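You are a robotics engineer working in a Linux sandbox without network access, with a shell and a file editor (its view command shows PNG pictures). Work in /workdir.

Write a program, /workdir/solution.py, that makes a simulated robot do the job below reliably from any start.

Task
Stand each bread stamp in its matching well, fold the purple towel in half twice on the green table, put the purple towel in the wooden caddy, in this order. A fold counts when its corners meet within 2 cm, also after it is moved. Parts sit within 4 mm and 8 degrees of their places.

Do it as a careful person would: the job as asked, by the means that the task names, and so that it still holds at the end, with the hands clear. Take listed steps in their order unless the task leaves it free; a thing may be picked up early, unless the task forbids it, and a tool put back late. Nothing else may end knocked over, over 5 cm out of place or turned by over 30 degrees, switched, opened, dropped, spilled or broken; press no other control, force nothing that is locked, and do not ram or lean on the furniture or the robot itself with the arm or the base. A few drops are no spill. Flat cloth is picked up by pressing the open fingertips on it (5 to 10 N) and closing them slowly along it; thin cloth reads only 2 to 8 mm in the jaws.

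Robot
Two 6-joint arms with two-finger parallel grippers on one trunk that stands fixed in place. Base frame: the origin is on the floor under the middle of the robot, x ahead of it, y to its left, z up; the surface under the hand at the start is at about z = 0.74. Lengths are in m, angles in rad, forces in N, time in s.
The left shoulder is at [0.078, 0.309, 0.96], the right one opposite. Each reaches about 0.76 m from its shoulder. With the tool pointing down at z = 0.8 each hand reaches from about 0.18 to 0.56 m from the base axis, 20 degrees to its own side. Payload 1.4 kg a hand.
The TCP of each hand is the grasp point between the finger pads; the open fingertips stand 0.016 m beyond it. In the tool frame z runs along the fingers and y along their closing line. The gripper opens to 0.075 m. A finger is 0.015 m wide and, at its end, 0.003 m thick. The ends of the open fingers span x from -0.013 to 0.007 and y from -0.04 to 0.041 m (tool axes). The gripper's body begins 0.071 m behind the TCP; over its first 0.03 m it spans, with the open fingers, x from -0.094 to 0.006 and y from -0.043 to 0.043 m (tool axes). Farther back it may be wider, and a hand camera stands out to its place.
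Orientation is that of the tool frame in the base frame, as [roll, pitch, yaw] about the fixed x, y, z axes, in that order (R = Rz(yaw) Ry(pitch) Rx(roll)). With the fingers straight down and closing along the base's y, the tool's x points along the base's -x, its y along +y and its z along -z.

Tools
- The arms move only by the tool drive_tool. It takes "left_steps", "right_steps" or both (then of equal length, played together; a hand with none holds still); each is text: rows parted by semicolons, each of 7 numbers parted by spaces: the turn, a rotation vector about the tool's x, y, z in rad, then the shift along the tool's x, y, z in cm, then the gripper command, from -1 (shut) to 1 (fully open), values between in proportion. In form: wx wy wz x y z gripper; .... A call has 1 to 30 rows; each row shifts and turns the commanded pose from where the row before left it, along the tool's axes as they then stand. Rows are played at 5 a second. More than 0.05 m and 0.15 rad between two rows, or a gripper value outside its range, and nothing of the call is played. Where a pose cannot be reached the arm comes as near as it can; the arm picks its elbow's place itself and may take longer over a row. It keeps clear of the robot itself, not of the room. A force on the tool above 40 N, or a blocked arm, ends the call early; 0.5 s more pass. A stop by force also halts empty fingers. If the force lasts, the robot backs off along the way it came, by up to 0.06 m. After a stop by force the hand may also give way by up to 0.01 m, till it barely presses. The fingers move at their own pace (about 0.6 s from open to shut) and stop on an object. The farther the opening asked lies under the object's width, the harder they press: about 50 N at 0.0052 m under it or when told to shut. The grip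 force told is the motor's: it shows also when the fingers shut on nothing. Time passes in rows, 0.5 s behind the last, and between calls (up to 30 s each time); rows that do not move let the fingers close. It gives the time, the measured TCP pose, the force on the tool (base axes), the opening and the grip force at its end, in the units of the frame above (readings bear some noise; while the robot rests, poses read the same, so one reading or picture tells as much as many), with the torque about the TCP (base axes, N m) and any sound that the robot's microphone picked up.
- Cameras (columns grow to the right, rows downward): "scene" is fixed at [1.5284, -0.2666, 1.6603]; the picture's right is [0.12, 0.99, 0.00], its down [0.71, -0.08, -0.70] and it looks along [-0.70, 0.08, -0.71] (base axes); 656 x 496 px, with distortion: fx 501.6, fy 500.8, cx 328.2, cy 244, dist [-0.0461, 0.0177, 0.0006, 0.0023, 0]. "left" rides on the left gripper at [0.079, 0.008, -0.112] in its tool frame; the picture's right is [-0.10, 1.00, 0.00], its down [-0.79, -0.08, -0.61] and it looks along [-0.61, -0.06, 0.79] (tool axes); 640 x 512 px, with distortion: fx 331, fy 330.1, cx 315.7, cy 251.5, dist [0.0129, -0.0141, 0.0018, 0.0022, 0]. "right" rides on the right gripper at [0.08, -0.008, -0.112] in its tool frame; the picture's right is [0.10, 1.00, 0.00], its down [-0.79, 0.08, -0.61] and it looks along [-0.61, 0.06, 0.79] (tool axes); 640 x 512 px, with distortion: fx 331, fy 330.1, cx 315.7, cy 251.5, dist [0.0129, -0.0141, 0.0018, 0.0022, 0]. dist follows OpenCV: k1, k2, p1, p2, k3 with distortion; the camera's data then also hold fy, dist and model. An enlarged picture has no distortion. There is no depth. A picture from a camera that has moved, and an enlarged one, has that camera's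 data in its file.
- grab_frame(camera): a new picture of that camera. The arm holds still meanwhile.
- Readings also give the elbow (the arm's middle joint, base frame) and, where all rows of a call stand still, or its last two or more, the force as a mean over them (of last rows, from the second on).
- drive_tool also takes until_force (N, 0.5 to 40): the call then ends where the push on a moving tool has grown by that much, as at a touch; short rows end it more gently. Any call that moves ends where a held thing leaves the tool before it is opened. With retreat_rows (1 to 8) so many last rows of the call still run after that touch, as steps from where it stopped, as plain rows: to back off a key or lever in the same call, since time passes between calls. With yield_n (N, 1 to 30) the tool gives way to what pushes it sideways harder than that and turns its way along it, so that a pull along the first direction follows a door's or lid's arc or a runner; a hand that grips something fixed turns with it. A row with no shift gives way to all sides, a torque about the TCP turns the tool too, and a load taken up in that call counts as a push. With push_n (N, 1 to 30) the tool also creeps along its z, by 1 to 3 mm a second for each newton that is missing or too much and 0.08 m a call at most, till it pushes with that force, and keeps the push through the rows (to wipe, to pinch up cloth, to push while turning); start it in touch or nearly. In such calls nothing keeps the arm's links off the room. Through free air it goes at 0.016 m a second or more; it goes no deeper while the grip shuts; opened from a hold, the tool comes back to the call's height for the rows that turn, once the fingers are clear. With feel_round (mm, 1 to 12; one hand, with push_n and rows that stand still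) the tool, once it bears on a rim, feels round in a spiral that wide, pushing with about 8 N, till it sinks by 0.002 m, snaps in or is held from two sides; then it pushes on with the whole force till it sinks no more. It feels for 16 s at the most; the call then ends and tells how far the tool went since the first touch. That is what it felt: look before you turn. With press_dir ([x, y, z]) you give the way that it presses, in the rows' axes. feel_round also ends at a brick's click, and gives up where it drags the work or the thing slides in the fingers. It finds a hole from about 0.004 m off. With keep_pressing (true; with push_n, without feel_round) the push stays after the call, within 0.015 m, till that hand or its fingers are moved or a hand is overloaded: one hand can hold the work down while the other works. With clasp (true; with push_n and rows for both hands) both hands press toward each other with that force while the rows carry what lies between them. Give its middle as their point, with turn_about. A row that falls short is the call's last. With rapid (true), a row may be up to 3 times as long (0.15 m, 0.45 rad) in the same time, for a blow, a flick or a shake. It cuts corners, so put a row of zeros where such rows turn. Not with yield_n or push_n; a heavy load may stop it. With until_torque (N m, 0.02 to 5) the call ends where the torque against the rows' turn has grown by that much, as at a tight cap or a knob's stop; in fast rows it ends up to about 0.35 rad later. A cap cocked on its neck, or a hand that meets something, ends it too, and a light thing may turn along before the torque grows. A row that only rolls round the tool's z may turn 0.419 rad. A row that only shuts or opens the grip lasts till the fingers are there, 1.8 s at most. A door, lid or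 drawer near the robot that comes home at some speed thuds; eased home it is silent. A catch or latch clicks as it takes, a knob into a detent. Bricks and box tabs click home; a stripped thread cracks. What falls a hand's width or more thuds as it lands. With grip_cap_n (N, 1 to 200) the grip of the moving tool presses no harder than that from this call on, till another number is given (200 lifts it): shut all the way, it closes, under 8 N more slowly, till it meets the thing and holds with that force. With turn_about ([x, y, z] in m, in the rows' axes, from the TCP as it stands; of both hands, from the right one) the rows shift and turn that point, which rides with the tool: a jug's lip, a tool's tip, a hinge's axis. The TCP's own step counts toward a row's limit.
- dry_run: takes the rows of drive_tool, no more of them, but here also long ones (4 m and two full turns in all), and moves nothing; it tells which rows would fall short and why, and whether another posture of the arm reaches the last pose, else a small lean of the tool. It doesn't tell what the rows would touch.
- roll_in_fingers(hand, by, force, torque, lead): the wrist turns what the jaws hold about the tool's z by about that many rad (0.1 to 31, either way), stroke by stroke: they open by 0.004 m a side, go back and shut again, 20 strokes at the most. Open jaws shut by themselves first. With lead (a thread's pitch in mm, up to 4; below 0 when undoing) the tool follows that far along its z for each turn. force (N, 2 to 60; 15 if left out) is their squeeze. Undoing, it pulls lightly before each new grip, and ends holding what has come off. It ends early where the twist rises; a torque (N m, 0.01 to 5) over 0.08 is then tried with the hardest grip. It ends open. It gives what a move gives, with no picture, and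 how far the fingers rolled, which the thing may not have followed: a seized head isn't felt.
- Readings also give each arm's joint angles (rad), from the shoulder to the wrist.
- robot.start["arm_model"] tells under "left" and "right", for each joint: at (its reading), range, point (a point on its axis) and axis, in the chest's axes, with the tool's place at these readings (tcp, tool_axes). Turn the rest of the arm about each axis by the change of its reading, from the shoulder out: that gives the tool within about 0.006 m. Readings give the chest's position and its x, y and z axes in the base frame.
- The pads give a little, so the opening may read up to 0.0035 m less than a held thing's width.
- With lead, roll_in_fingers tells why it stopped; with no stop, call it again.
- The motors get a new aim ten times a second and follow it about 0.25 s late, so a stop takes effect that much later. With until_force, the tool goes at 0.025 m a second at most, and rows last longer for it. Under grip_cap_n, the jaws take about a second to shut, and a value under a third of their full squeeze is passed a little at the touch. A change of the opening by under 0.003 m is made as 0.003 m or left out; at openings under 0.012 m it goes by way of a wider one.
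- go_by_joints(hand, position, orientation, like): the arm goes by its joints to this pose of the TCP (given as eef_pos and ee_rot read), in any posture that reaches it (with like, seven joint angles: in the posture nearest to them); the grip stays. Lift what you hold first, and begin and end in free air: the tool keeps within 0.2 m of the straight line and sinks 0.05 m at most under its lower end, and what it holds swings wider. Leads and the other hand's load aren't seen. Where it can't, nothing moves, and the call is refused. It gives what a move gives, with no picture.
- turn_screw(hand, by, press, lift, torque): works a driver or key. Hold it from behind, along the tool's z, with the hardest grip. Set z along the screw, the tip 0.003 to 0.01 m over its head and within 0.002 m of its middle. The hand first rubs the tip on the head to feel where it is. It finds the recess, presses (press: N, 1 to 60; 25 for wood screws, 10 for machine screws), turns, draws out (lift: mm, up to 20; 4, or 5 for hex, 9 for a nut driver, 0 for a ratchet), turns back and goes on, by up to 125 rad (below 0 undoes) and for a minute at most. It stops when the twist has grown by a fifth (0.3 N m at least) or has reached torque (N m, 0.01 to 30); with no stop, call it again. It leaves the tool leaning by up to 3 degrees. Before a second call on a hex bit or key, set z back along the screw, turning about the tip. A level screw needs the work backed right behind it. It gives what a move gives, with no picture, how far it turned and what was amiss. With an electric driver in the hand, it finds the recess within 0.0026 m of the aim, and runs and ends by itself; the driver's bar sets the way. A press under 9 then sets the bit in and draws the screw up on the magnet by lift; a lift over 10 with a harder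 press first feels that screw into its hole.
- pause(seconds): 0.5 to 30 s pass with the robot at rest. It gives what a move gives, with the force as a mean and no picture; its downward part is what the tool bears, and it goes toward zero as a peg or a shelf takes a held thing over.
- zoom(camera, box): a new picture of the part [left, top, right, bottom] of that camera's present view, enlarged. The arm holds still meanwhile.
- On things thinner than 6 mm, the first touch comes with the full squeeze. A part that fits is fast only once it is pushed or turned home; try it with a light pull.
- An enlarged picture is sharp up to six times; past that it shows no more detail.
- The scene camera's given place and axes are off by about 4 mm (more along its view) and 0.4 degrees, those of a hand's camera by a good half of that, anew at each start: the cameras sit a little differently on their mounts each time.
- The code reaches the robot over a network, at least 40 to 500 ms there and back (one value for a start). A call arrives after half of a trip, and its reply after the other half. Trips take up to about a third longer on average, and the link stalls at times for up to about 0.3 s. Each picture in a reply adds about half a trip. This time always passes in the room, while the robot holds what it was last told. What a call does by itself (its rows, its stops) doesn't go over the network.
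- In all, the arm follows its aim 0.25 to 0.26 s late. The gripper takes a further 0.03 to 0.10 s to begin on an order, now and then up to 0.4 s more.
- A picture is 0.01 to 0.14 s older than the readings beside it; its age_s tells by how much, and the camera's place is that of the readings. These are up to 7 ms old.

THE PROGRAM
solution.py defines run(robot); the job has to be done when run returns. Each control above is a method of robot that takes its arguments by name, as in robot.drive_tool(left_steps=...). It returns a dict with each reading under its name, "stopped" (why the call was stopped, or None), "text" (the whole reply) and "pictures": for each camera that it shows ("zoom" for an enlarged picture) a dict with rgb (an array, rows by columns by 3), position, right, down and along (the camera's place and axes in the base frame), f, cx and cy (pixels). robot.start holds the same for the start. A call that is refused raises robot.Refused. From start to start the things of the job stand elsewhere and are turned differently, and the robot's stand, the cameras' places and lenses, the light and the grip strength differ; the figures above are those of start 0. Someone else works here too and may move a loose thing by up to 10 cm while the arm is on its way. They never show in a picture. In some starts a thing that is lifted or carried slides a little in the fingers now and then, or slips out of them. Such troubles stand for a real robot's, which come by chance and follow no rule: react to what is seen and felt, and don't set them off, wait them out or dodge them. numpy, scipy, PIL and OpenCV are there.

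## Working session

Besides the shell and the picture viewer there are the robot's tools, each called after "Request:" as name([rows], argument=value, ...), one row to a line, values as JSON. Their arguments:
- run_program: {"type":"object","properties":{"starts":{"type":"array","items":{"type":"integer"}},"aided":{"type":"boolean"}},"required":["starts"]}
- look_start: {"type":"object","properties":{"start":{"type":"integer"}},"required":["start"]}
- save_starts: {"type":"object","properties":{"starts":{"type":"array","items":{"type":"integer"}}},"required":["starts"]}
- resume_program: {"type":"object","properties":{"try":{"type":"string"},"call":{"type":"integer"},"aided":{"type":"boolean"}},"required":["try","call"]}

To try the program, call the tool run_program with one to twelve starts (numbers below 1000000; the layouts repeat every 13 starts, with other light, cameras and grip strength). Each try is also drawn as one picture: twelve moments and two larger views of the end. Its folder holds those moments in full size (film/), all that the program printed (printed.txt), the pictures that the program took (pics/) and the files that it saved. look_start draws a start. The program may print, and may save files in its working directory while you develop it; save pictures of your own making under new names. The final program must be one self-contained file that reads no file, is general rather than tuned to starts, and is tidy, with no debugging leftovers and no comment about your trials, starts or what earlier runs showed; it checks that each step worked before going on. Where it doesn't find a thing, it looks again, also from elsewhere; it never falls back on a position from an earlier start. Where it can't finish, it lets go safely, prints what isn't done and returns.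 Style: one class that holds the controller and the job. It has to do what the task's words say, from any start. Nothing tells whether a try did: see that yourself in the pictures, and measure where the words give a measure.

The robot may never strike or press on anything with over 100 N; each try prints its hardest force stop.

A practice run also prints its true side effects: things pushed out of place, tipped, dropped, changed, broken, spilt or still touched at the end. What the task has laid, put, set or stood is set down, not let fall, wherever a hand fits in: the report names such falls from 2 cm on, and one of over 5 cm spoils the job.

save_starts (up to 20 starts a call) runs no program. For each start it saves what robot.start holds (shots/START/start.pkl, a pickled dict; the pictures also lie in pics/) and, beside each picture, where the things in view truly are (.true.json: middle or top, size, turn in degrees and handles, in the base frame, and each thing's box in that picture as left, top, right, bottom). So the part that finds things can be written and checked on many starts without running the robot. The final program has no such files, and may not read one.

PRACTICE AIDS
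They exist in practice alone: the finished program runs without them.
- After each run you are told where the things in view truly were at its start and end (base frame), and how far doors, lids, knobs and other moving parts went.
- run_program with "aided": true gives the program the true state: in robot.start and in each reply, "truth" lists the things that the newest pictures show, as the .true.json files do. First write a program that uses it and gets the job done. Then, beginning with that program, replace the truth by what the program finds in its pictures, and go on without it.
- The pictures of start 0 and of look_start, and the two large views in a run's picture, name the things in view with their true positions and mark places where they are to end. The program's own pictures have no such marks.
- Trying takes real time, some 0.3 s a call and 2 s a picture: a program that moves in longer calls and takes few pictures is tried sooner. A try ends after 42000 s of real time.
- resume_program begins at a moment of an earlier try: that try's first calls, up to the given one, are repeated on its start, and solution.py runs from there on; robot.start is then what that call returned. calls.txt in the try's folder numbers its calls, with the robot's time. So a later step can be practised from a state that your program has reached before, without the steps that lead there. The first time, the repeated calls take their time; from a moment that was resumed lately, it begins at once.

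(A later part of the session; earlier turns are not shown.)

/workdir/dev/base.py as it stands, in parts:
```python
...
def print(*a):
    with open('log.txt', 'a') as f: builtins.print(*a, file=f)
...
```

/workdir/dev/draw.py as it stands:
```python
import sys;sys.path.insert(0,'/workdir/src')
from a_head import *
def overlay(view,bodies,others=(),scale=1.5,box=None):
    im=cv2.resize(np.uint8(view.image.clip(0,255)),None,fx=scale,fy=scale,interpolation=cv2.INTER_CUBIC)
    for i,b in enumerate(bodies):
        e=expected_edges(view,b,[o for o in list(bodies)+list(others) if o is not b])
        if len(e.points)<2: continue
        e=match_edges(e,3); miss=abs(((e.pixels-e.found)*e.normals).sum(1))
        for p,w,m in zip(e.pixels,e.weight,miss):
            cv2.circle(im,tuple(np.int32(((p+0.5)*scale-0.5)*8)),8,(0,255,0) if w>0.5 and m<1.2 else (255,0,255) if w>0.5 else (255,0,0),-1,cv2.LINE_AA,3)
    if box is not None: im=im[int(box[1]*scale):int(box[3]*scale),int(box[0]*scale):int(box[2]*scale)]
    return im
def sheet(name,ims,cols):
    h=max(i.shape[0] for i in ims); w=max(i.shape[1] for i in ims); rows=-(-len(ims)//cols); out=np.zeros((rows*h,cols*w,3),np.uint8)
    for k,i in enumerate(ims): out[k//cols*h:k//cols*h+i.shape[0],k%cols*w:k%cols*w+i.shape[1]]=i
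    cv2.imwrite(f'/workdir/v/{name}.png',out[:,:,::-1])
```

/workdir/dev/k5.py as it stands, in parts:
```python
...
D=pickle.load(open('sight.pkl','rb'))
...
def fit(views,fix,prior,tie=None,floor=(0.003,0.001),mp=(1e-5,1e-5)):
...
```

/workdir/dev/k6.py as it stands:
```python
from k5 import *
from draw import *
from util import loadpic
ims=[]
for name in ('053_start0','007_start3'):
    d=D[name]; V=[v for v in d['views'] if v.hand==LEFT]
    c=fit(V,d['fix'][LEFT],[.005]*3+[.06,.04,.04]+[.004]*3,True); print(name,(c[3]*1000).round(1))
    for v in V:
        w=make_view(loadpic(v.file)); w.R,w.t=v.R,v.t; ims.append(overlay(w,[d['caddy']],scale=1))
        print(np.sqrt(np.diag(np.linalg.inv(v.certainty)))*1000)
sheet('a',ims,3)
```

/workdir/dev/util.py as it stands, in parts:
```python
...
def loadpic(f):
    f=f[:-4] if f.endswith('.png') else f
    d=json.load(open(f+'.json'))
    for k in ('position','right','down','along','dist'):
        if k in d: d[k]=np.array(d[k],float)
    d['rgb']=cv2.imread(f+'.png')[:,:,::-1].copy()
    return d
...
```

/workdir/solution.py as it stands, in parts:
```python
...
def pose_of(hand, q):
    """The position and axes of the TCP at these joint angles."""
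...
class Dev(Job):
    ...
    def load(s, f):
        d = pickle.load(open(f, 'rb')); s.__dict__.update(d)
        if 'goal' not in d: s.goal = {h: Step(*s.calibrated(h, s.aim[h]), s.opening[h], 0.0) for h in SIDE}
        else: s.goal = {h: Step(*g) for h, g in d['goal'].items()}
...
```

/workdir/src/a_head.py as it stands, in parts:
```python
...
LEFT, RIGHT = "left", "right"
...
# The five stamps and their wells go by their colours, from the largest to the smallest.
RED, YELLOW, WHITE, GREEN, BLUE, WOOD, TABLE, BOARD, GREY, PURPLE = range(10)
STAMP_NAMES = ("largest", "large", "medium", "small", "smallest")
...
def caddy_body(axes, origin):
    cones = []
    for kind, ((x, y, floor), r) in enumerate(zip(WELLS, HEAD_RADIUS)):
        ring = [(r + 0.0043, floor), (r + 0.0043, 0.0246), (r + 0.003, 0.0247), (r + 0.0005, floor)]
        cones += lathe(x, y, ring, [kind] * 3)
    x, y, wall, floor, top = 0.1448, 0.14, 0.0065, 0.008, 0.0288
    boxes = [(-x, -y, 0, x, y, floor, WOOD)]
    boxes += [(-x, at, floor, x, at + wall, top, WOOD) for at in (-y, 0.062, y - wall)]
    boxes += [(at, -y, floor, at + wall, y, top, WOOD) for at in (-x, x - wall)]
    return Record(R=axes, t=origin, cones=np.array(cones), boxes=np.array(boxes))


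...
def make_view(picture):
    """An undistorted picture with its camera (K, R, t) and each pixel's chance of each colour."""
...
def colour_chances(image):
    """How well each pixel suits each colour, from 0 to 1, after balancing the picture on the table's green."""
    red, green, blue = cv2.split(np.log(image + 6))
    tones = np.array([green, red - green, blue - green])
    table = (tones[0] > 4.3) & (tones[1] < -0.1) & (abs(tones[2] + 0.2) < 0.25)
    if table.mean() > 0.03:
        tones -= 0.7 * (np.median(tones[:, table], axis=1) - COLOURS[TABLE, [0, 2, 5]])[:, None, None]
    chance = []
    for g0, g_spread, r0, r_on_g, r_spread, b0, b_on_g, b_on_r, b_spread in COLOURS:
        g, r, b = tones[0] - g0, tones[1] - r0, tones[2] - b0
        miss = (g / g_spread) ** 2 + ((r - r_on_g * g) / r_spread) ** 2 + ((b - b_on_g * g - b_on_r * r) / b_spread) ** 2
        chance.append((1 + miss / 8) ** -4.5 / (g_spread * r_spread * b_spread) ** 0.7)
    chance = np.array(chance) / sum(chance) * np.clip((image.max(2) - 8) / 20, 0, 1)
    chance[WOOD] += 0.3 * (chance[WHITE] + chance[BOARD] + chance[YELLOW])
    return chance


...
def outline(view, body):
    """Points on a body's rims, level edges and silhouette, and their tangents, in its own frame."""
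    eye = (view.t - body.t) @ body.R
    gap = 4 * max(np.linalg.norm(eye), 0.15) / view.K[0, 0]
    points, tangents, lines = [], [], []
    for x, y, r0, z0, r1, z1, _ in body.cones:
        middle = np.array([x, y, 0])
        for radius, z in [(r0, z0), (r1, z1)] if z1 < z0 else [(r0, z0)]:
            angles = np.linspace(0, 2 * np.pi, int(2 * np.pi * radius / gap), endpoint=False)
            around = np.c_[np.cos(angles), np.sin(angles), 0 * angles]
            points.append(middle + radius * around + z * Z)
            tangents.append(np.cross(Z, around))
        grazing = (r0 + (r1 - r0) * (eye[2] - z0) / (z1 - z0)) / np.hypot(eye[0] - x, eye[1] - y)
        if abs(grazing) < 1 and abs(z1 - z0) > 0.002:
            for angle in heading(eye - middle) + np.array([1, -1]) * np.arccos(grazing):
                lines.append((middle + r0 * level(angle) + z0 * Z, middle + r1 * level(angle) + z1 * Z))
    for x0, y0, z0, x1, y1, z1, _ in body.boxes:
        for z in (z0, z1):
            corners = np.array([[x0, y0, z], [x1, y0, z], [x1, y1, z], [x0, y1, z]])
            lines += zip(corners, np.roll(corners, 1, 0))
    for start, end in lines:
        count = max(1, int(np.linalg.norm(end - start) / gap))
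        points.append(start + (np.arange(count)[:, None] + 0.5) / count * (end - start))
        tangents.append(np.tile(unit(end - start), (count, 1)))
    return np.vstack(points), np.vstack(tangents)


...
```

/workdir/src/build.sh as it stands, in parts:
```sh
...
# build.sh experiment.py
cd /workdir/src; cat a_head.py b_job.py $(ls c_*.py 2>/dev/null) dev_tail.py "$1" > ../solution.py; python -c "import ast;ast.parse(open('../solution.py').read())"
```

View /workdir/v/a.png

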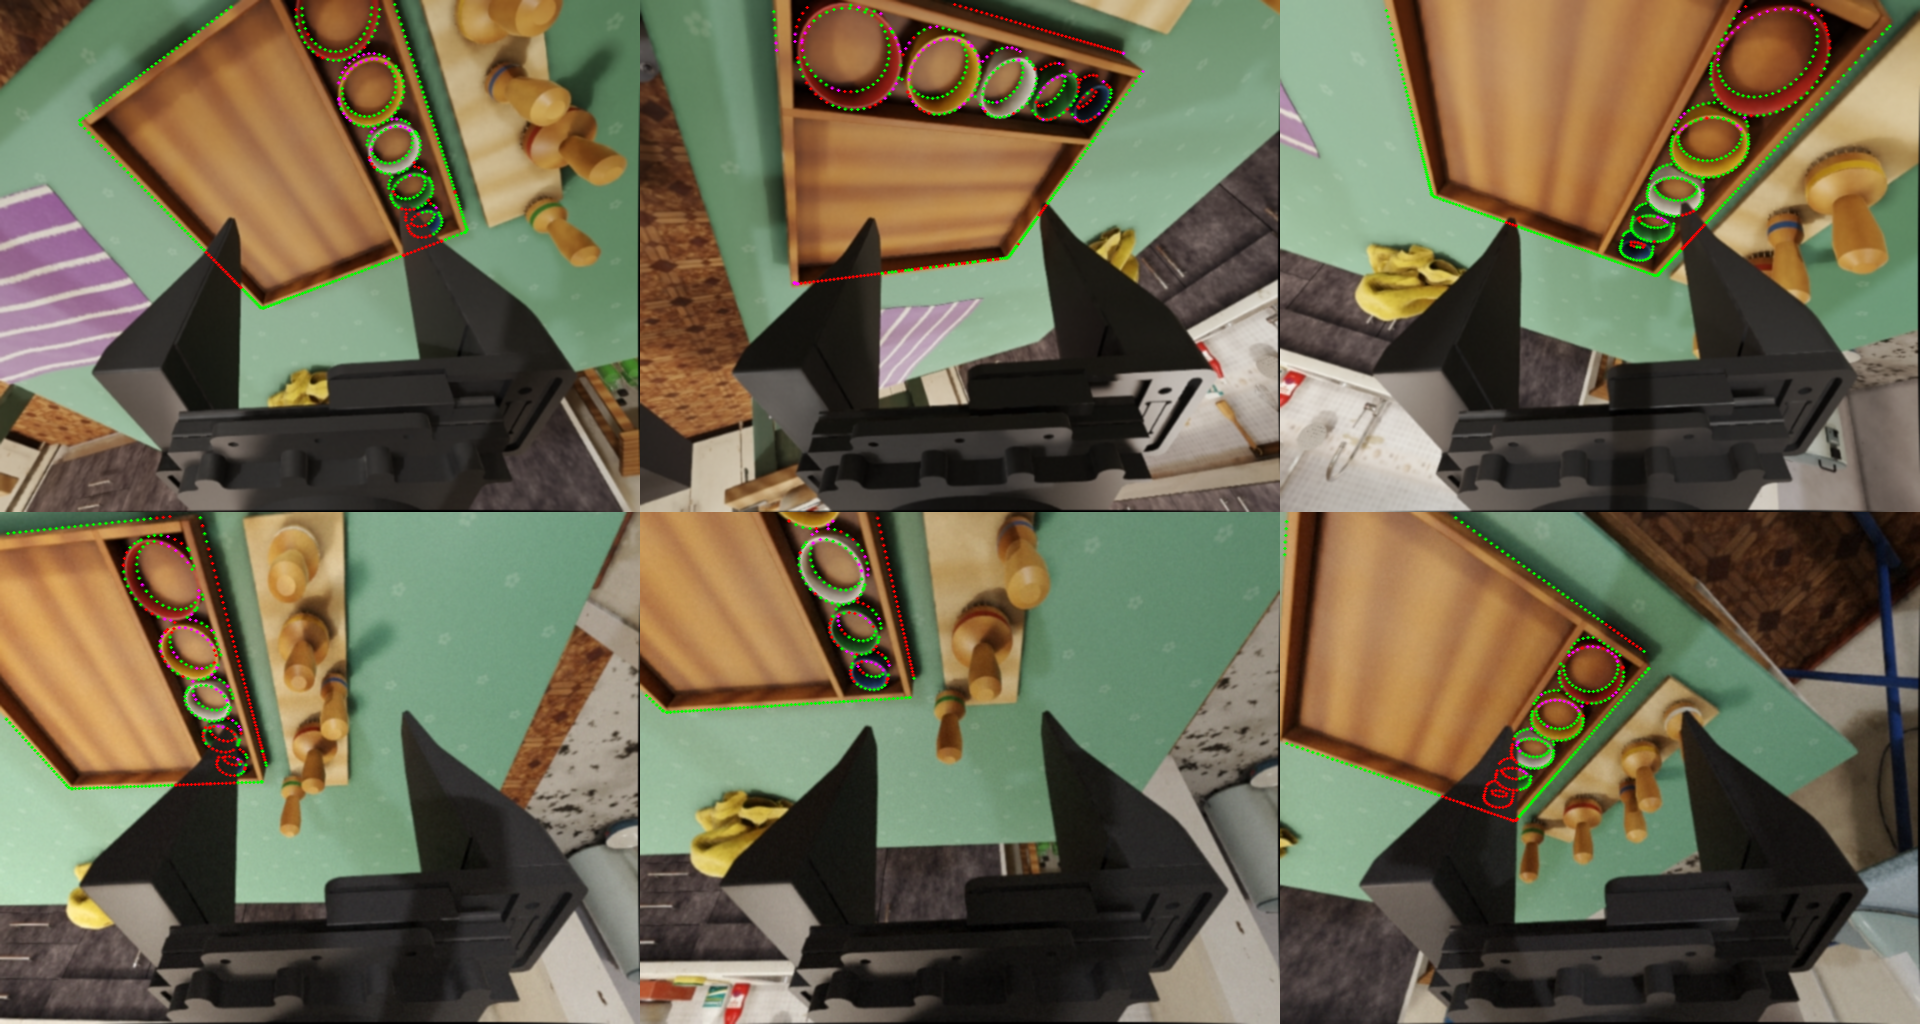

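```bash
cd /workdir/dev; cat > k7.py <<'EOF'
from k5 import *
from draw import *
from util import loadpic
ims=[]
for name,k,box in (('053_start0',1,(130,0,510,190)),('007_start3',0,(0,0,380,290))):
    d=D[name]; v=[v for v in d['views'] if v.hand==LEFT][k]
    w=make_view(loadpic(v.file)); w.R,w.t=v.R,v.t; w.image=255*(w.image/255)**0.6; ims.append(overlay(w,[],scale=2.5,box=box))
    w=make_view(loadpic(v.file)); w.R,w.t=v.R,v.t; ims.append(overlay(w,[d['caddy']],scale=2.5,box=box))
sheet('a',ims,2)
EOF
python k7.py
```

```text
(no output)
```

View /workdir/v/a.png

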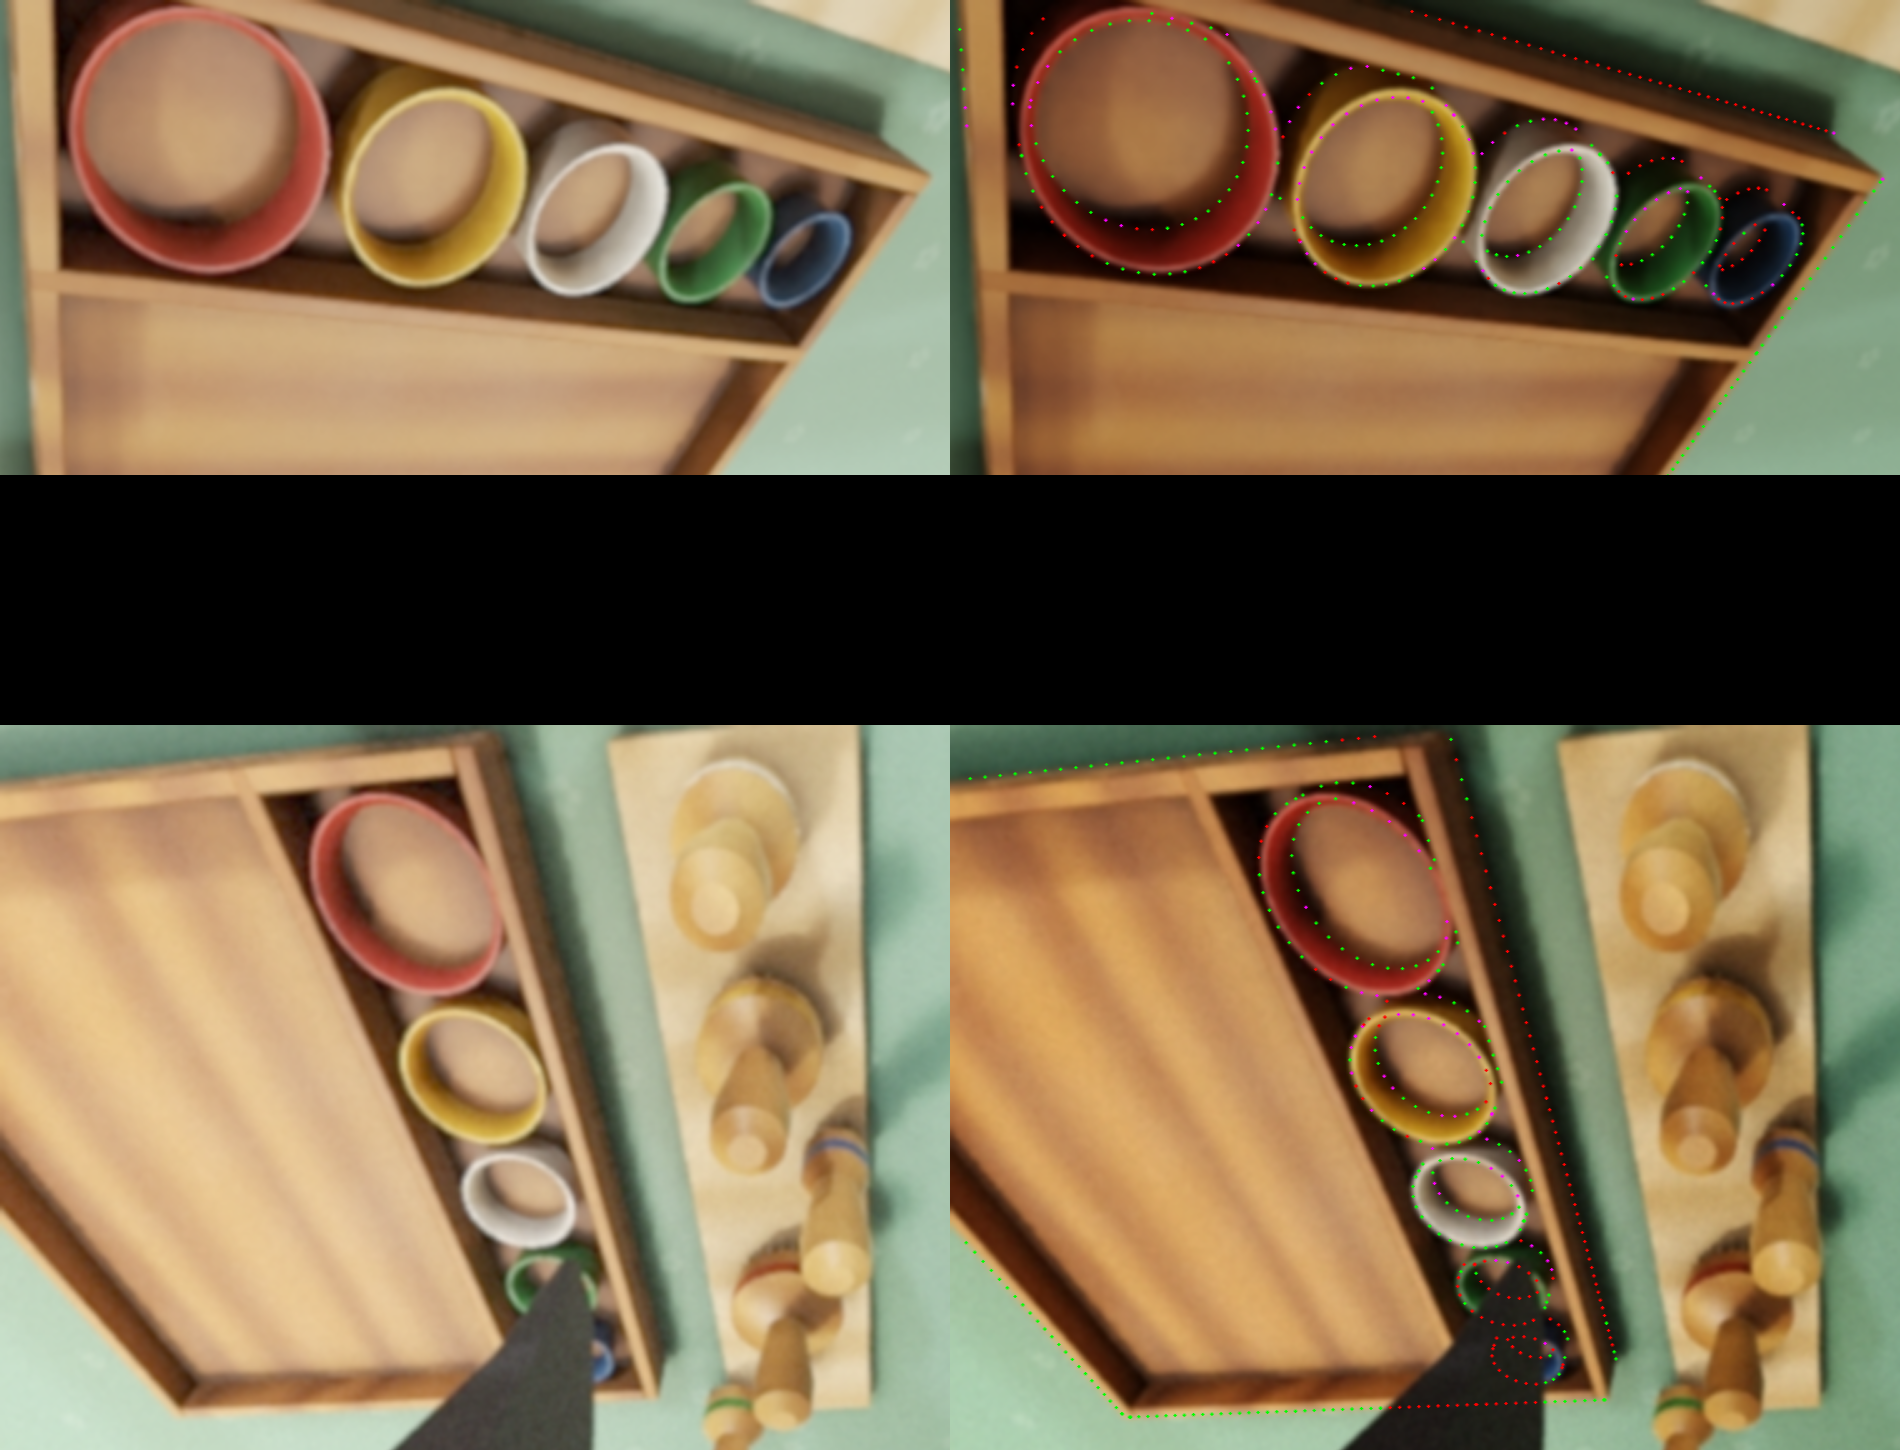

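```bash
cd /workdir/src; cp a_head.py /workdir/dev/a_head_old.py; python - <<'EOF'
s=open('a_head.py').read()
s=s.replace("RED, YELLOW, WHITE, GREEN, BLUE, WOOD, TABLE, BOARD, GREY, PURPLE = range(10)","RED, YELLOW, WHITE, GREEN, BLUE, WOOD, TABLE, BOARD, GREY, PURPLE, SHADED_WOOD = range(11)")
s=s.replace("""    boxes = [(-x, -y, 0, x, y, floor, WOOD)]
    boxes += [(-x, at, floor, x, at + wall, top, WOOD) for at in (-y, 0.062, y - wall)]
    boxes += [(at, -y, floor, at + wall, y, top, WOOD) for at in (-x, x - wall)]
""","""    walls = [(-x, at, x, at + wall) for at in (-y, 0.062, y - wall)] + [(at, -y, at + wall, y) for at in (-x, x - wall)]
    boxes = [(-x, -y, 0, x, y, floor, SHADED_WOOD)]
    boxes += [(x0, y0, top - 1e-5, x1, y1, top, WOOD) for x0, y0, x1, y1 in walls]
    boxes += [(x0, y0, floor, x1, y1, top - 1e-5, SHADED_WOOD) for x0, y0, x1, y1 in walls]
""")
s=s.replace("""    chance[WOOD] += 0.3 * (chance[WHITE] + chance[BOARD] + chance[YELLOW])
    return chance""","""    chance[WOOD] += 0.3 * (chance[WHITE] + chance[BOARD] + chance[YELLOW])
    return np.concatenate([chance, [np.maximum(chance[WOOD], 0.6 * np.clip((70 - image.max(2)) / 30, 0, 1) * (tones[1] > 0.1))]])""")
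s=s.replace("""    for x0, y0, z0, x1, y1, z1, _ in body.boxes:
        for z in (z0, z1):
""","""    for x0, y0, z0, x1, y1, z1, _ in body.boxes:
        for z in (z0, z1) if z1 - z0 > 0.001 else ():
""")
open('a_head.py','w').write(s)
EOF
cd ../dev; python k4.py | awk '{printf "%s %s %s %s %s | ", $1,$2,$3,$4,$5} END {print ""}'; python k5.py; python k6.py
```

```text
007_start0 6 left 488 0.68 | 007_start0 9 left 338 0.84 | 007_start0 11 left 708 0.84 | 007_start10 6 left 514 0.75 | 007_start10 9 left 329 0.85 | 007_start10 11 left 677 0.82 | 007_start11 7 left 519 0.73 | 007_start11 9 left 387 0.86 | 007_start11 11 left 679 0.8 | 007_start12 6 left 522 0.76 | 007_start12 9 left 256 0.92 | 007_start12 11 left 777 0.89 | 007_start19 6 left 529 0.76 | 007_start19 9 left 266 0.9 | 007_start19 11 left 800 0.91 | 007_start2 7 left 440 0.63 | 007_start2 9 left 231 0.8 | 007_start2 11 left 713 0.83 | 007_start3 7 left 524 0.75 | 007_start3 9 left 393 0.83 | 007_start3 11 left 541 0.72 | 007_start4 6 left 455 0.72 | 007_start4 9 left 235 0.91 | 007_start4 11 left 731 0.86 | 007_start5 6 left 506 0.73 | 007_start5 9 left 417 0.86 | 007_start5 11 left 472 0.66 | 007_start6 6 left 547 0.77 | 007_start6 9 left 275 0.89 | 007_start6 11 left 803 0.93 | 007_start7 6 left 495 0.72 | 007_start7 9 left 250 0.89 | 007_start7 11 left 701 0.81 | 007_start8 7 left 512 0.73 | 007_start8 9 left 240 0.83 | 007_start8 11 left 763 0.87 | 018_start4 6 right 658 0.88 | 018_start4 8 right 730 0.84 | 018_start4 11 right 596 0.84 | 018_start4 15 left 657 0.85 | 018_start4 17 left 776 0.81 | 018_start4 20 left 796 0.91 | 053_start0 6 right 626 0.78 | 053_start0 8 right 570 0.76 | 053_start0 11 right 606 0.75 | 053_start0 15 left 705 0.86 | 053_start0 18 left 720 0.78 | 053_start0 20 left 798 0.92 |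 053_start9 6 right 720 0.88 | 053_start9 8 right 614 0.83 | 053_start9 11 right 572 0.79 | 053_start9 15 left 640 0.88 | 053_start9 17 left 800 0.92 | 053_start9 20 left 824 0.92 | 064_start0 6 right 636 0.8 | 064_start0 8 right 583 0.77 | 064_start0 11 right 604 0.75 | 064_start0 15 left 695 0.85 | 064_start0 17 left 718 0.78 | 064_start0 20 left 797 0.92 | 
007_start0 l 3 chi old 5.83 free 4.37 tied 4.94 free [ -5  15 -20  93 -20 -26] [13.  4. -3.] tied [ -3   6  -7  89 -20 -25] [-4.8  2.8  1.1] [15.  4. -3.]
007_start10 l 3 chi old 1.35 free 0.39 tied 0.42 free [ -7   1   1 -20 -19 -16] [-7.  0.  2.] tied [ -4   0   0 -18 -18 -14] [-2.6  0.2  0.8] [-7.  1.  2.]
007_start11 l 3 chi old 0.71 free 0.58 tied 0.80 free [  0   6 -15  30  -6 -45] [ 1.  1. -4.] tied [ -1   2  -6  25  -6 -46] [-2.2  1.7 -1.3] [ 2.  0. -3.]
007_start12 l 3 chi old 0.35 free 0.23 tied 0.26 free [ -7   0  -1  -3 -17  31] [-2.  3. -3.] tied [ -4   0   0  -3 -17  33] [-0.5  1.2 -2.5] [-1.  4. -3.]
007_start19 l 3 chi old 0.97 free 0.95 tied 1.05 free [-11  -2   1   9 -31 -36] [ 1.  1. -2.] tied [ -6  -1   0   9 -30 -31] [-0.6  1.3 -1.5] [ 1.  3. -2.]
007_start2 l 3 chi old 1.03 free 0.94 tied 0.98 free [ -4  -4  -2   1 -17 -30] [-1.  2. -3.] tied [ -2  -2  -1  -2 -16 -29] [-0.5  1.9 -1.5] [-2.  3. -2.]
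007_start3 l 3 chi old 14.15 free 10.98 tied 14.89 free [  8  42 -52  34 -29  30] [-6.  7. -2.] tied [  0  17 -18  26 -30  22] [-2.7 -1.1 -4.3] [-1.  5. -3.]
007_start4 l 3 chi old 1.22 free 0.58 tied 0.60 free [  3  -2  -2 -15   4  72] [-5.  4. -2.] tied [  1  -1  -1 -17   4  70] [-0.3  0.8 -1.6] [-5.  4. -1.]
007_start5 l 3 chi old 0.51 free 0.27 tied 0.40 free [ -7   9  -7   5 -22  19] [-4.  2.  2.] tied [ -5   4  -3   6 -22  21] [-3.4  0.7  0.8] [-3.  3.  1.]
007_start6 l 3 chi old 0.73 free 0.69 tied 0.80 free [-11   3  -3   7 -34 -34] [-1.  1.  0.] tied [ -6   1  -2   8 -33 -30] [-2.2  1.1  0.2] [-1.  3. -0.]
007_start7 l 3 chi old 1.14 free 0.48 tied 0.51 free [ 3 -3  0 19 -3 26] [ 5.  4. -5.] tied [ 2 -2  0 17 -3 25] [ 0.8  0.9 -3.1] [ 5.  3. -4.]
007_start8 l 3 chi old 2.94 free 0.37 tied 0.42 free [ -5  -5  -1  45 -29  49] [11.  7. -8.] tied [ -3  -2   0  42 -29  51] [ 0.4  1.5 -3.8] [10.  7. -7.]
018_start4 l 3 chi old 0.67 free 0.15 tied 0.20 free [  6  -2   2 -21  14  73] [-5.  4. -0.] tied [  3  -1   1 -20  12  69] [-0.3  0.6 -1.3] [-5.  2. -1.]
018_start4 r 3 chi old 0.54 free 0.44 tied 0.47 free [ -1   2   2 -16  66  21] [-13.  10.  -1.] tied [  4   1  -1 -12  68  26] [-7.9 -0.4 -3. ] [-11.   8.  -3.]
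053_start0 l 3 chi old 5.36 free 1.03 tied 1.10 free [  5  -6   5  84 -12 -19] [18.  7. -3.] tied [  3  -3   1  85 -13 -20] [-3.2  4.2  2.1] [17.  6. -3.]
053_start0 r 3 chi old 0.67 free 0.44 tied 0.45 free [-2  2  4 26 16 33] [ 5.  2. -3.] tied [ 0  1  1 29 17 34] [-1.9  0.7 -3.4] [ 6.  2. -4.]
053_start9 l 3 chi old 1.19 free 0.50 tied 0.53 free [  5  -2   4  31 -13 -30] [6. 4. 0.] tied [  2  -1   1  32 -14 -32] [-2.7  1.7  1.8] [5. 3. 0.]
053_start9 r 3 chi old 1.36 free 0.32 tied 0.33 free [  1  -1  -1 -25  36  -1] [-12.   4.  -3.] tied [  3   0  -1 -25  37   1] [-4.8 -2.2 -3.2] [-11.   3.  -3.]
064_start0 l 3 chi old 4.83 free 0.83 tied 0.87 free [  4  -4   5  83 -12 -20] [18.  6. -3.] tied [  2  -2   1  84 -13 -21] [-3.3  4.2  2.2] [17.  6. -3.]
064_start0 r 3 chi old 0.38 free 0.24 tied 0.26 free [-1  4  2 24 17 34] [ 4.  2. -3.] tied [ 0  2  1 29 18 35] [-2.   0.8 -3.5] [ 5.  2. -4.]
[0.0086 0.0085 0.0085 0.011  0.0038 0.0081 0.0031 0.003  0.0037 0.     0.     0.     0.     0.     0.    ] [0.0045 0.0047 0.0047 0.0067 0.0026 0.0045 0.0016 0.001  0.0007 0.     0.     0.     0.     0.     0.    ]
053_start0 [[ 4.2 -0.7  0.3 -0.4 -0.8 -0.4]
 [ 1.7 -1.   1.6 -0.5 -2.1  1.2]
 [-1.6 -1.8 -5.6  1.2  2.6 -0.7]]
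[1.6625 1.3031 0.844  0.4762 0.5532 0.4061]
[0.9693 1.0326 0.7787 0.2932 0.2392 0.3646]
[0.939  1.0043 0.8851 0.2603 0.3311 0.2694]
007_start3 [[ 10.3   1.2  -1.6  -0.3  -0.1  -1.4]
 [-35.6   7.8   8.    1.8  -0.1   6.4]
 [ 20.    9.7   5.6  -3.6  -1.   -4.3]]
[1.9919 1.3097 1.2155 0.671  0.4638 0.7538]
[3.5389 2.0209 1.4745 1.0548 0.6215 0.9706]
[1.6493 1.6442 1.063  0.3513 0.7658 0.3552]
```

View /workdir/v/a.png

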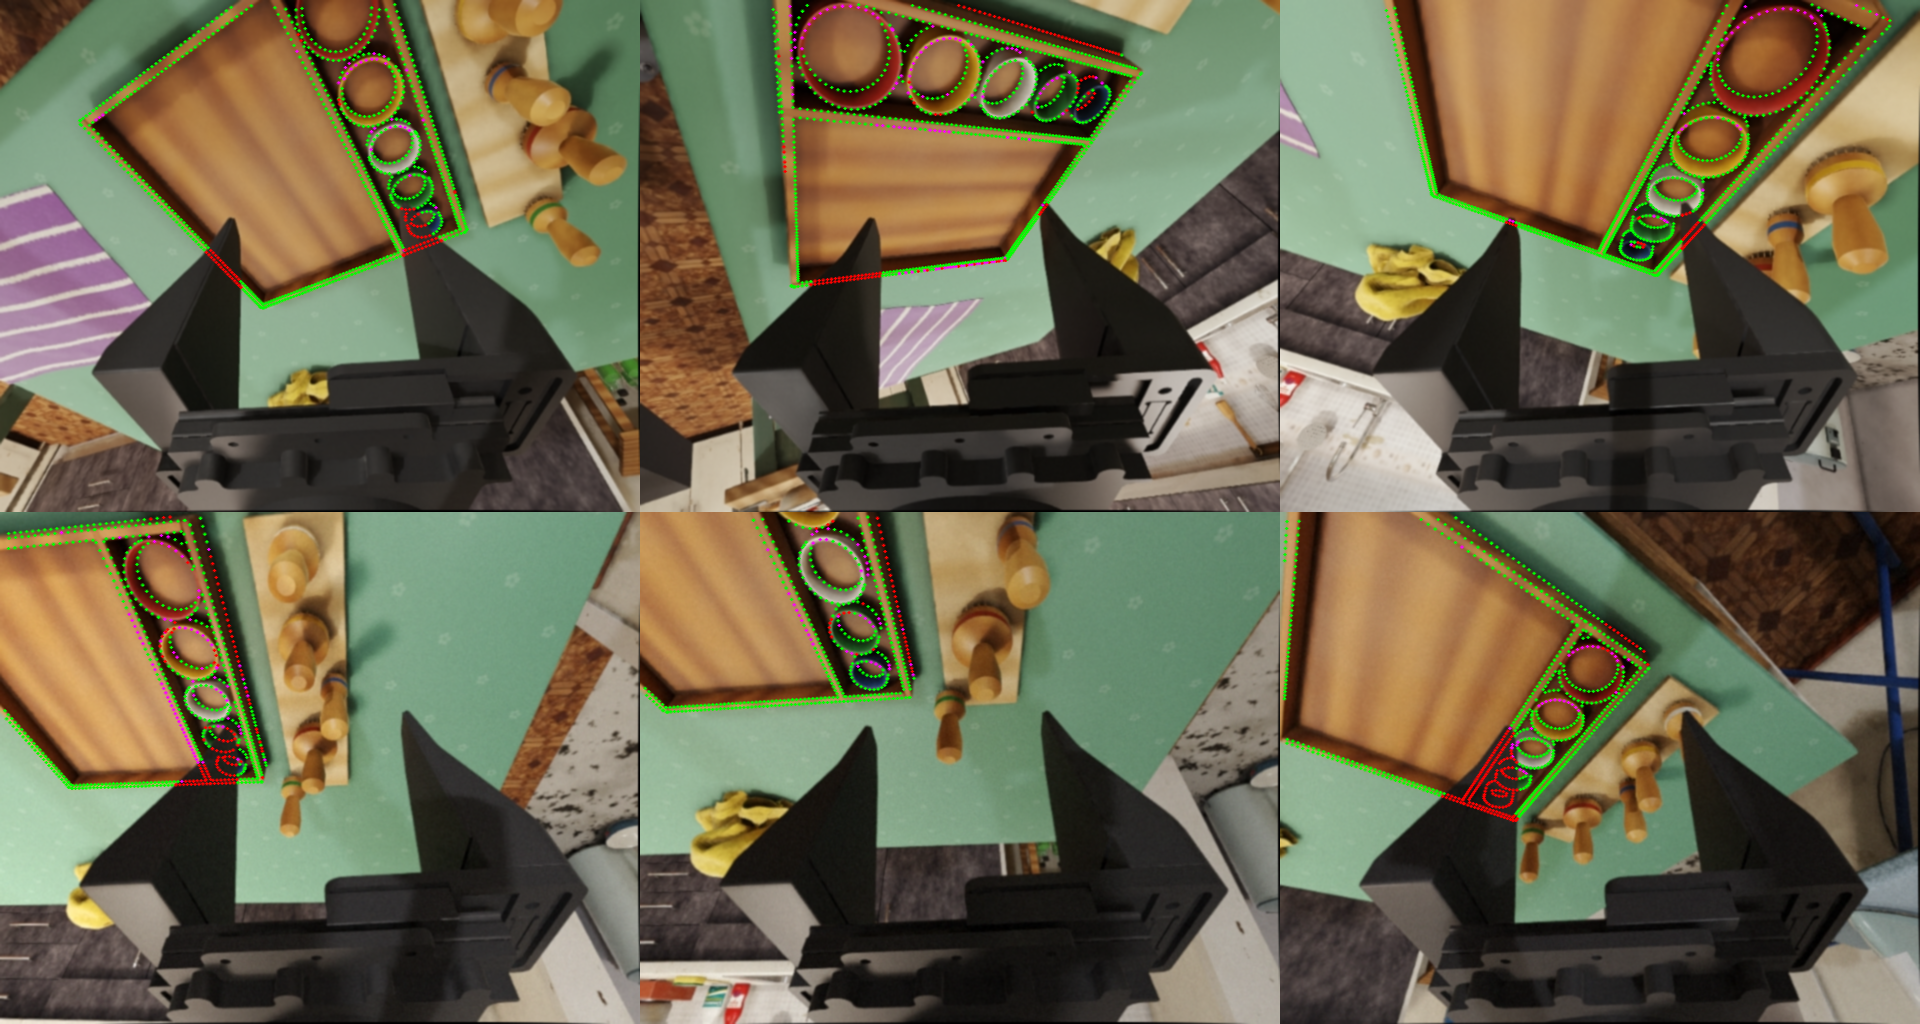

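```bash
cd /workdir/dev; cat ../runs/007_start3/calls.txt; cat ../runs/007_start3/log.txt | cut -c1-200; tail -32 ../runs/007_start3/solution.py; cat > k8.py <<'EOF'
from k5 import *
import json
for name,d in D.items():
  for hand in d['fix']:
    V=[v for v in d['views'] if v.hand==hand]
    c=fit(V,d['fix'][hand],[.005]*3+[.06,.04,.04]+[.004]*3,True)
    print(name,hand,round(c[2],2),(c[0][:6]*1000).round())
    if c[2]>0.75:
      for v,r in zip(V,c[3]):
        P,A=pose_of(hand,v.joints); print('    ',v.joints.round(2),'pitch %.2f'%(v.joints[1:4].sum()-np.pi),(r*1000).round(1),json.load(open(v.file[:-3]+'json'))['age_s'])
EOF
python k8.py
```

```text
1 2.2 s drive_tool
2 2.4 s zoom
3 2.8 s zoom
4 3.1 s zoom
5 5.1 s drive_tool
6 5.3 s grab_frame
7 6.7 s drive_tool
8 6.9 s grab_frame
9 8.8 s drive_tool
10 9.0 s grab_frame
l t 2.2 [0.2497 0.5501 1.0472] err [-0.3  0.1 -2.8] [-0.2  0.5 -0.3] dq [ 2.  4.  5. -2.  5. -6.] F [2.9, 2.2, 2.7] w 0.0749 0.1 
r t 2.2 [ 0.222  -0.3004  1.0762] err [ 2.  -0.4 -3.8] [-0.2  0.2 -0.3] dq [  3.   2.  16. -16.   7.   5.] F [-0.1, 1.2, -2.8] w 0.0749 0.1 
l t 5.1 [0.4324 0.4779 0.971 ] err [ 2.4 -2.1  1. ] [-0.  -0.7 -0.3] dq [ 5. -7.  6. -9. -5.  2.] F [-8.4, -2.6, -3.4] w 0.0749 0.1 
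  UNREACH left [2, 3] (array([-0.2533,  1.0879,  0.2402,  1.5347,  1.4997, -0.2433]), np.float64(-0.012648264710592216))
  TEXT ['left hand out of reach, approached as far as the arm can: row 3 (row 3: joint 4 at its end (1 is at the shoulder); short by 0.024 m and 0.035 rad)'] ['stopped', 'text', 'left hand out of reac
l t 6.7 [0.5459 0.4413 0.9679] err [-54.1  31.3   7.9] [1.2 1.5 0.2] dq [-76. -95.  93.  27.   3. -77.] F [-4.8, -1.5, -1.0] w 0.0749 0.0 
l t 8.8 [0.3559 0.2957 0.9505] err [-64.1  25.7  20.5] [ 0.1  4.8 -0.1] dq [ -71. -180.  147.  107.  -11.  -73.] F [4.2, -0.4, 1.0] w 0.0749 0.0 
        p = s.r.grab_frame(camera=h)['pictures'][h]
        p = dict(p, q=s.q(h), pose=s.pose(h), cmd=s.cmd[h], hand=h); s.log.append(p); return p
    def rebase(s, h): s.cmd[h] = s.pose(h)
    def zoom(s, P, w):
        sc = s.r.start['pictures'].get('scene') or s.scene
        u, v = project(sc, P)[0]; w = w * sc['f'] / np.linalg.norm(sc['position'] - P)
        box = [int(max(0, u - w / 2)), int(max(0, v - w * .38)), int(min(656, u + w / 2)), int(min(496, v + w * .38))]
        return s.r.zoom(camera='scene', box=box)
def things(r): return {t['name'] + ('_top' if 'top' in t else ''): t for t in r['truth']}
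def extra(r): return [l for l in r['text'].split('\n') if not l.startswith(('left_', 'right_', 'chest', 'clock', 'left joints', 'right joints'))]
def start_no():
    import os
    return int(os.getcwd().split('start')[-1].split('_')[0])
def unit(v): v = np.array(v, float); return v / np.linalg.norm(v)
def gr(w): return w / 0.0375 - 1
def towel(r, tag=''):
    t = things(r).get('purple towel')
    if t is None: print('no towel'); return None
    C = np.array(t['own_corners']); D = np.linalg.norm(C[:, None] - C[None], axis=2)
    print('TOWEL', tag, C.round(3).tolist(), 'd01,02,03,12,13,23', (D[np.triu_indices(4, 1)] * 1000).round(), 'top', t['top_z'], 'open', t['lies_open'])
    return C

def run(robot):
    b = Bot(robot)
    c = np.array(things(robot.start)['wooden caddy']['centre'])
    for h in ('scene', L, R_): b.log.append(dict(robot.start['pictures'][h], hand=h, **({} if h == 'scene' else dict(q=b.q(h), pose=b.pose(h)))))
    b.path({L: [([0.25, 0.55, 1.05], tool_rot(0.3, 0.4), None)], R_: [([0.22, -0.3, 1.08], tool_rot(0, 0.4), None)]})
    for P, w in ((c + [0.04, 0.15, 0.02], 0.7), (c + [0.04, 0.27, 0.03], 0.45), (c + [0, -0.5, 0], 0.75)):
        b.log.append(dict(b.zoom(P, w)['pictures']['zoom'], hand='zoom'))
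    for p, R in (([c[0] - 0.09, c[1] + 0.24, 0.97], tool_rot(0.0, 0.1)), ([c[0] + 0.08, c[1] + 0.17, 0.96], tool_rot(0, 0.35)), ([c[0] - 0.1, c[1] + 0.03, 0.93], tool_rot(0.7, 0.2))):
        b.move(L, p, R, step=0.048, turn=0.145); b.grab(L)
    pickle.dump((b.log, robot.start['truth']), open('log.pkl', 'wb'))
007_start0 left 4.94 [ -3.   6.  -7.  89. -20. -25.]
     [-0.11  0.28  1.54  1.22  1.56 -0.1 ] pitch -0.11 [ 7.1  1.6  1.1 -0.7 -0.4  0.4] 0.053
     [0.07 0.8  0.83 1.18 1.59 0.06] pitch -0.34 [-23.7   3.6   2.7   1.5  -1.2   2.2] 0.023
     [0.48 0.36 1.57 1.13 1.75 1.17] pitch -0.08 [ 8.7  6.3  3.  -2.5  0.3 -2.9] 0.04
007_start10 left 0.42 [ -4.   0.  -0. -18. -18. -14.]
007_start11 left 0.8 [ -1.   2.  -6.  25.  -6. -46.]
     [-0.31  0.55  1.13  1.35  1.54 -0.31] pitch -0.11 [ 1.8  3.5  2.6 -0.5  0.  -0.3] 0.032
     [-0.16  1.06  0.29  1.49  1.53 -0.16] pitch -0.30 [ 0.5 -1.   0.5  2.8  0.1  2. ] 0.032
     [0.17 0.22 1.7  1.16 1.71 0.86] pitch -0.06 [ 5.8  0.  -1.8 -1.1  0.1 -0.6] 0.04
007_start12 left 0.26 [ -4.   0.  -0.  -3. -17.  33.]
007_start19 left 1.05 [ -6.  -1.  -0.   9. -30. -31.]
     [-0.24  0.29  1.51  1.23  1.54 -0.24] pitch -0.11 [ 7.3  4.   4.8  1.3 -0.1  0.9] 0.038
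     [-0.03  0.76  0.85  1.18  1.55 -0.03] pitch -0.35 [-17.    1.6   2.   -5.   -1.3  -3.5] 0.043
     [0.37 0.25 1.73 1.06 1.74 1.06] pitch -0.10 [ 2.7 -4.5 -5.  -0.4  1.1  0.7] 0.027
007_start2 left 0.98 [ -2.  -2.  -1.  -2. -16. -29.]
     [-0.36  0.35  1.44  1.26  1.53 -0.36] pitch -0.10 [4.9 2.5 2.7 1.3 0.2 1.4] 0.037
     [-0.13  0.78  0.82  1.19  1.52 -0.12] pitch -0.35 [-49.4   5.2   4.5 -13.8  -0.6  -6.9] 0.037
     [0.23 0.19 1.8  1.03 1.72 0.92] pitch -0.12 [ 3.  -0.3 -1.2 -0.6 -0.3  0.1] 0.029
007_start3 left 14.89 [  0.  17. -18.  26. -30.  22.]
     [-0.42  0.65  0.98  1.41  1.53 -0.42] pitch -0.10 [10.3  1.2 -1.6 -0.3 -0.1 -1.4] 0.119
     [-0.28  1.01  0.36  1.46  1.5  -0.27] pitch -0.31 [-35.6   7.8   8.    1.8  -0.1   6.4] 0.1
     [-0.01  0.16  1.76  1.16  1.7   0.68] pitch -0.07 [20.   9.7  5.6 -3.6 -1.  -4.3] 0.1
007_start4 left 0.6 [  1.  -1.  -1. -17.   4.  70.]
007_start5 left 0.4 [ -5.   4.  -3.   6. -22.  21.]
007_start6 left 0.8 [ -6.   1.  -2.   8. -33. -30.]
     [-0.23  0.29  1.52  1.23  1.54 -0.23] pitch -0.11 [ 4.2  3.9  5.   0.9 -0.5  0.2] 0.036
     [-0.02  0.75  0.87  1.17  1.56 -0.02] pitch -0.35 [-11.4   2.6   2.   -3.   -1.6  -1.8] 0.035
     [0.37 0.25 1.73 1.07 1.75 1.06] pitch -0.10 [ 4.3 -2.6 -4.  -0.6  1.6  0.6] 0.023
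007_start7 left 0.51 [ 2. -2.  0. 17. -3. 25.]
007_start8 left 0.42 [ -3.  -2.  -0.  42. -29.  51.]
018_start4 left 0.2 [  3.  -1.   1. -20.  12.  69.]
018_start4 right 0.47 [  4.   1.  -1. -12.  68.  26.]
053_start0 left 1.1 [  3.  -3.   1.  85. -13. -20.]
     [0.4  0.57 1.14 1.32 1.57 0.  ] pitch -0.11 [ 4.2 -0.7  0.3 -0.4 -0.8 -0.4] 0.034
     [ 0.43 -0.06  2.19  0.44  1.59 -0.75] pitch -0.57 [ 1.7 -1.   1.6 -0.5 -2.1  1.2] 0.022
     [0.39 0.16 1.97 0.54 1.58 0.8 ] pitch -0.48 [-1.6 -1.8 -5.6  1.2  2.6 -0.7] 0.033
053_start0 right 0.45 [ 0.  1.  1. 29. 17. 34.]
053_start9 left 0.53 [  2.  -1.   1.  32. -14. -32.]
053_start9 right 0.33 [  3.  -0.  -1. -25.  37.   1.]
064_start0 left 0.87 [  2.  -2.   1.  84. -13. -21.]
     [0.4  0.57 1.14 1.32 1.57 0.  ] pitch -0.11 [ 4.  -0.7  0.2 -0.4 -0.8 -0.4] 0.025
     [ 0.43 -0.06  2.2   0.43  1.59 -0.75] pitch -0.57 [ 1.6 -0.8  1.  -0.4 -1.8  0.8] 0.036
     [0.39 0.16 1.97 0.53 1.58 0.8 ] pitch -0.48 [-2.  -1.9 -4.6  1.2  2.4 -0.4] 0.05
064_start0 right 0.26 [ 0.  2.  1. 29. 18. 35.]
```

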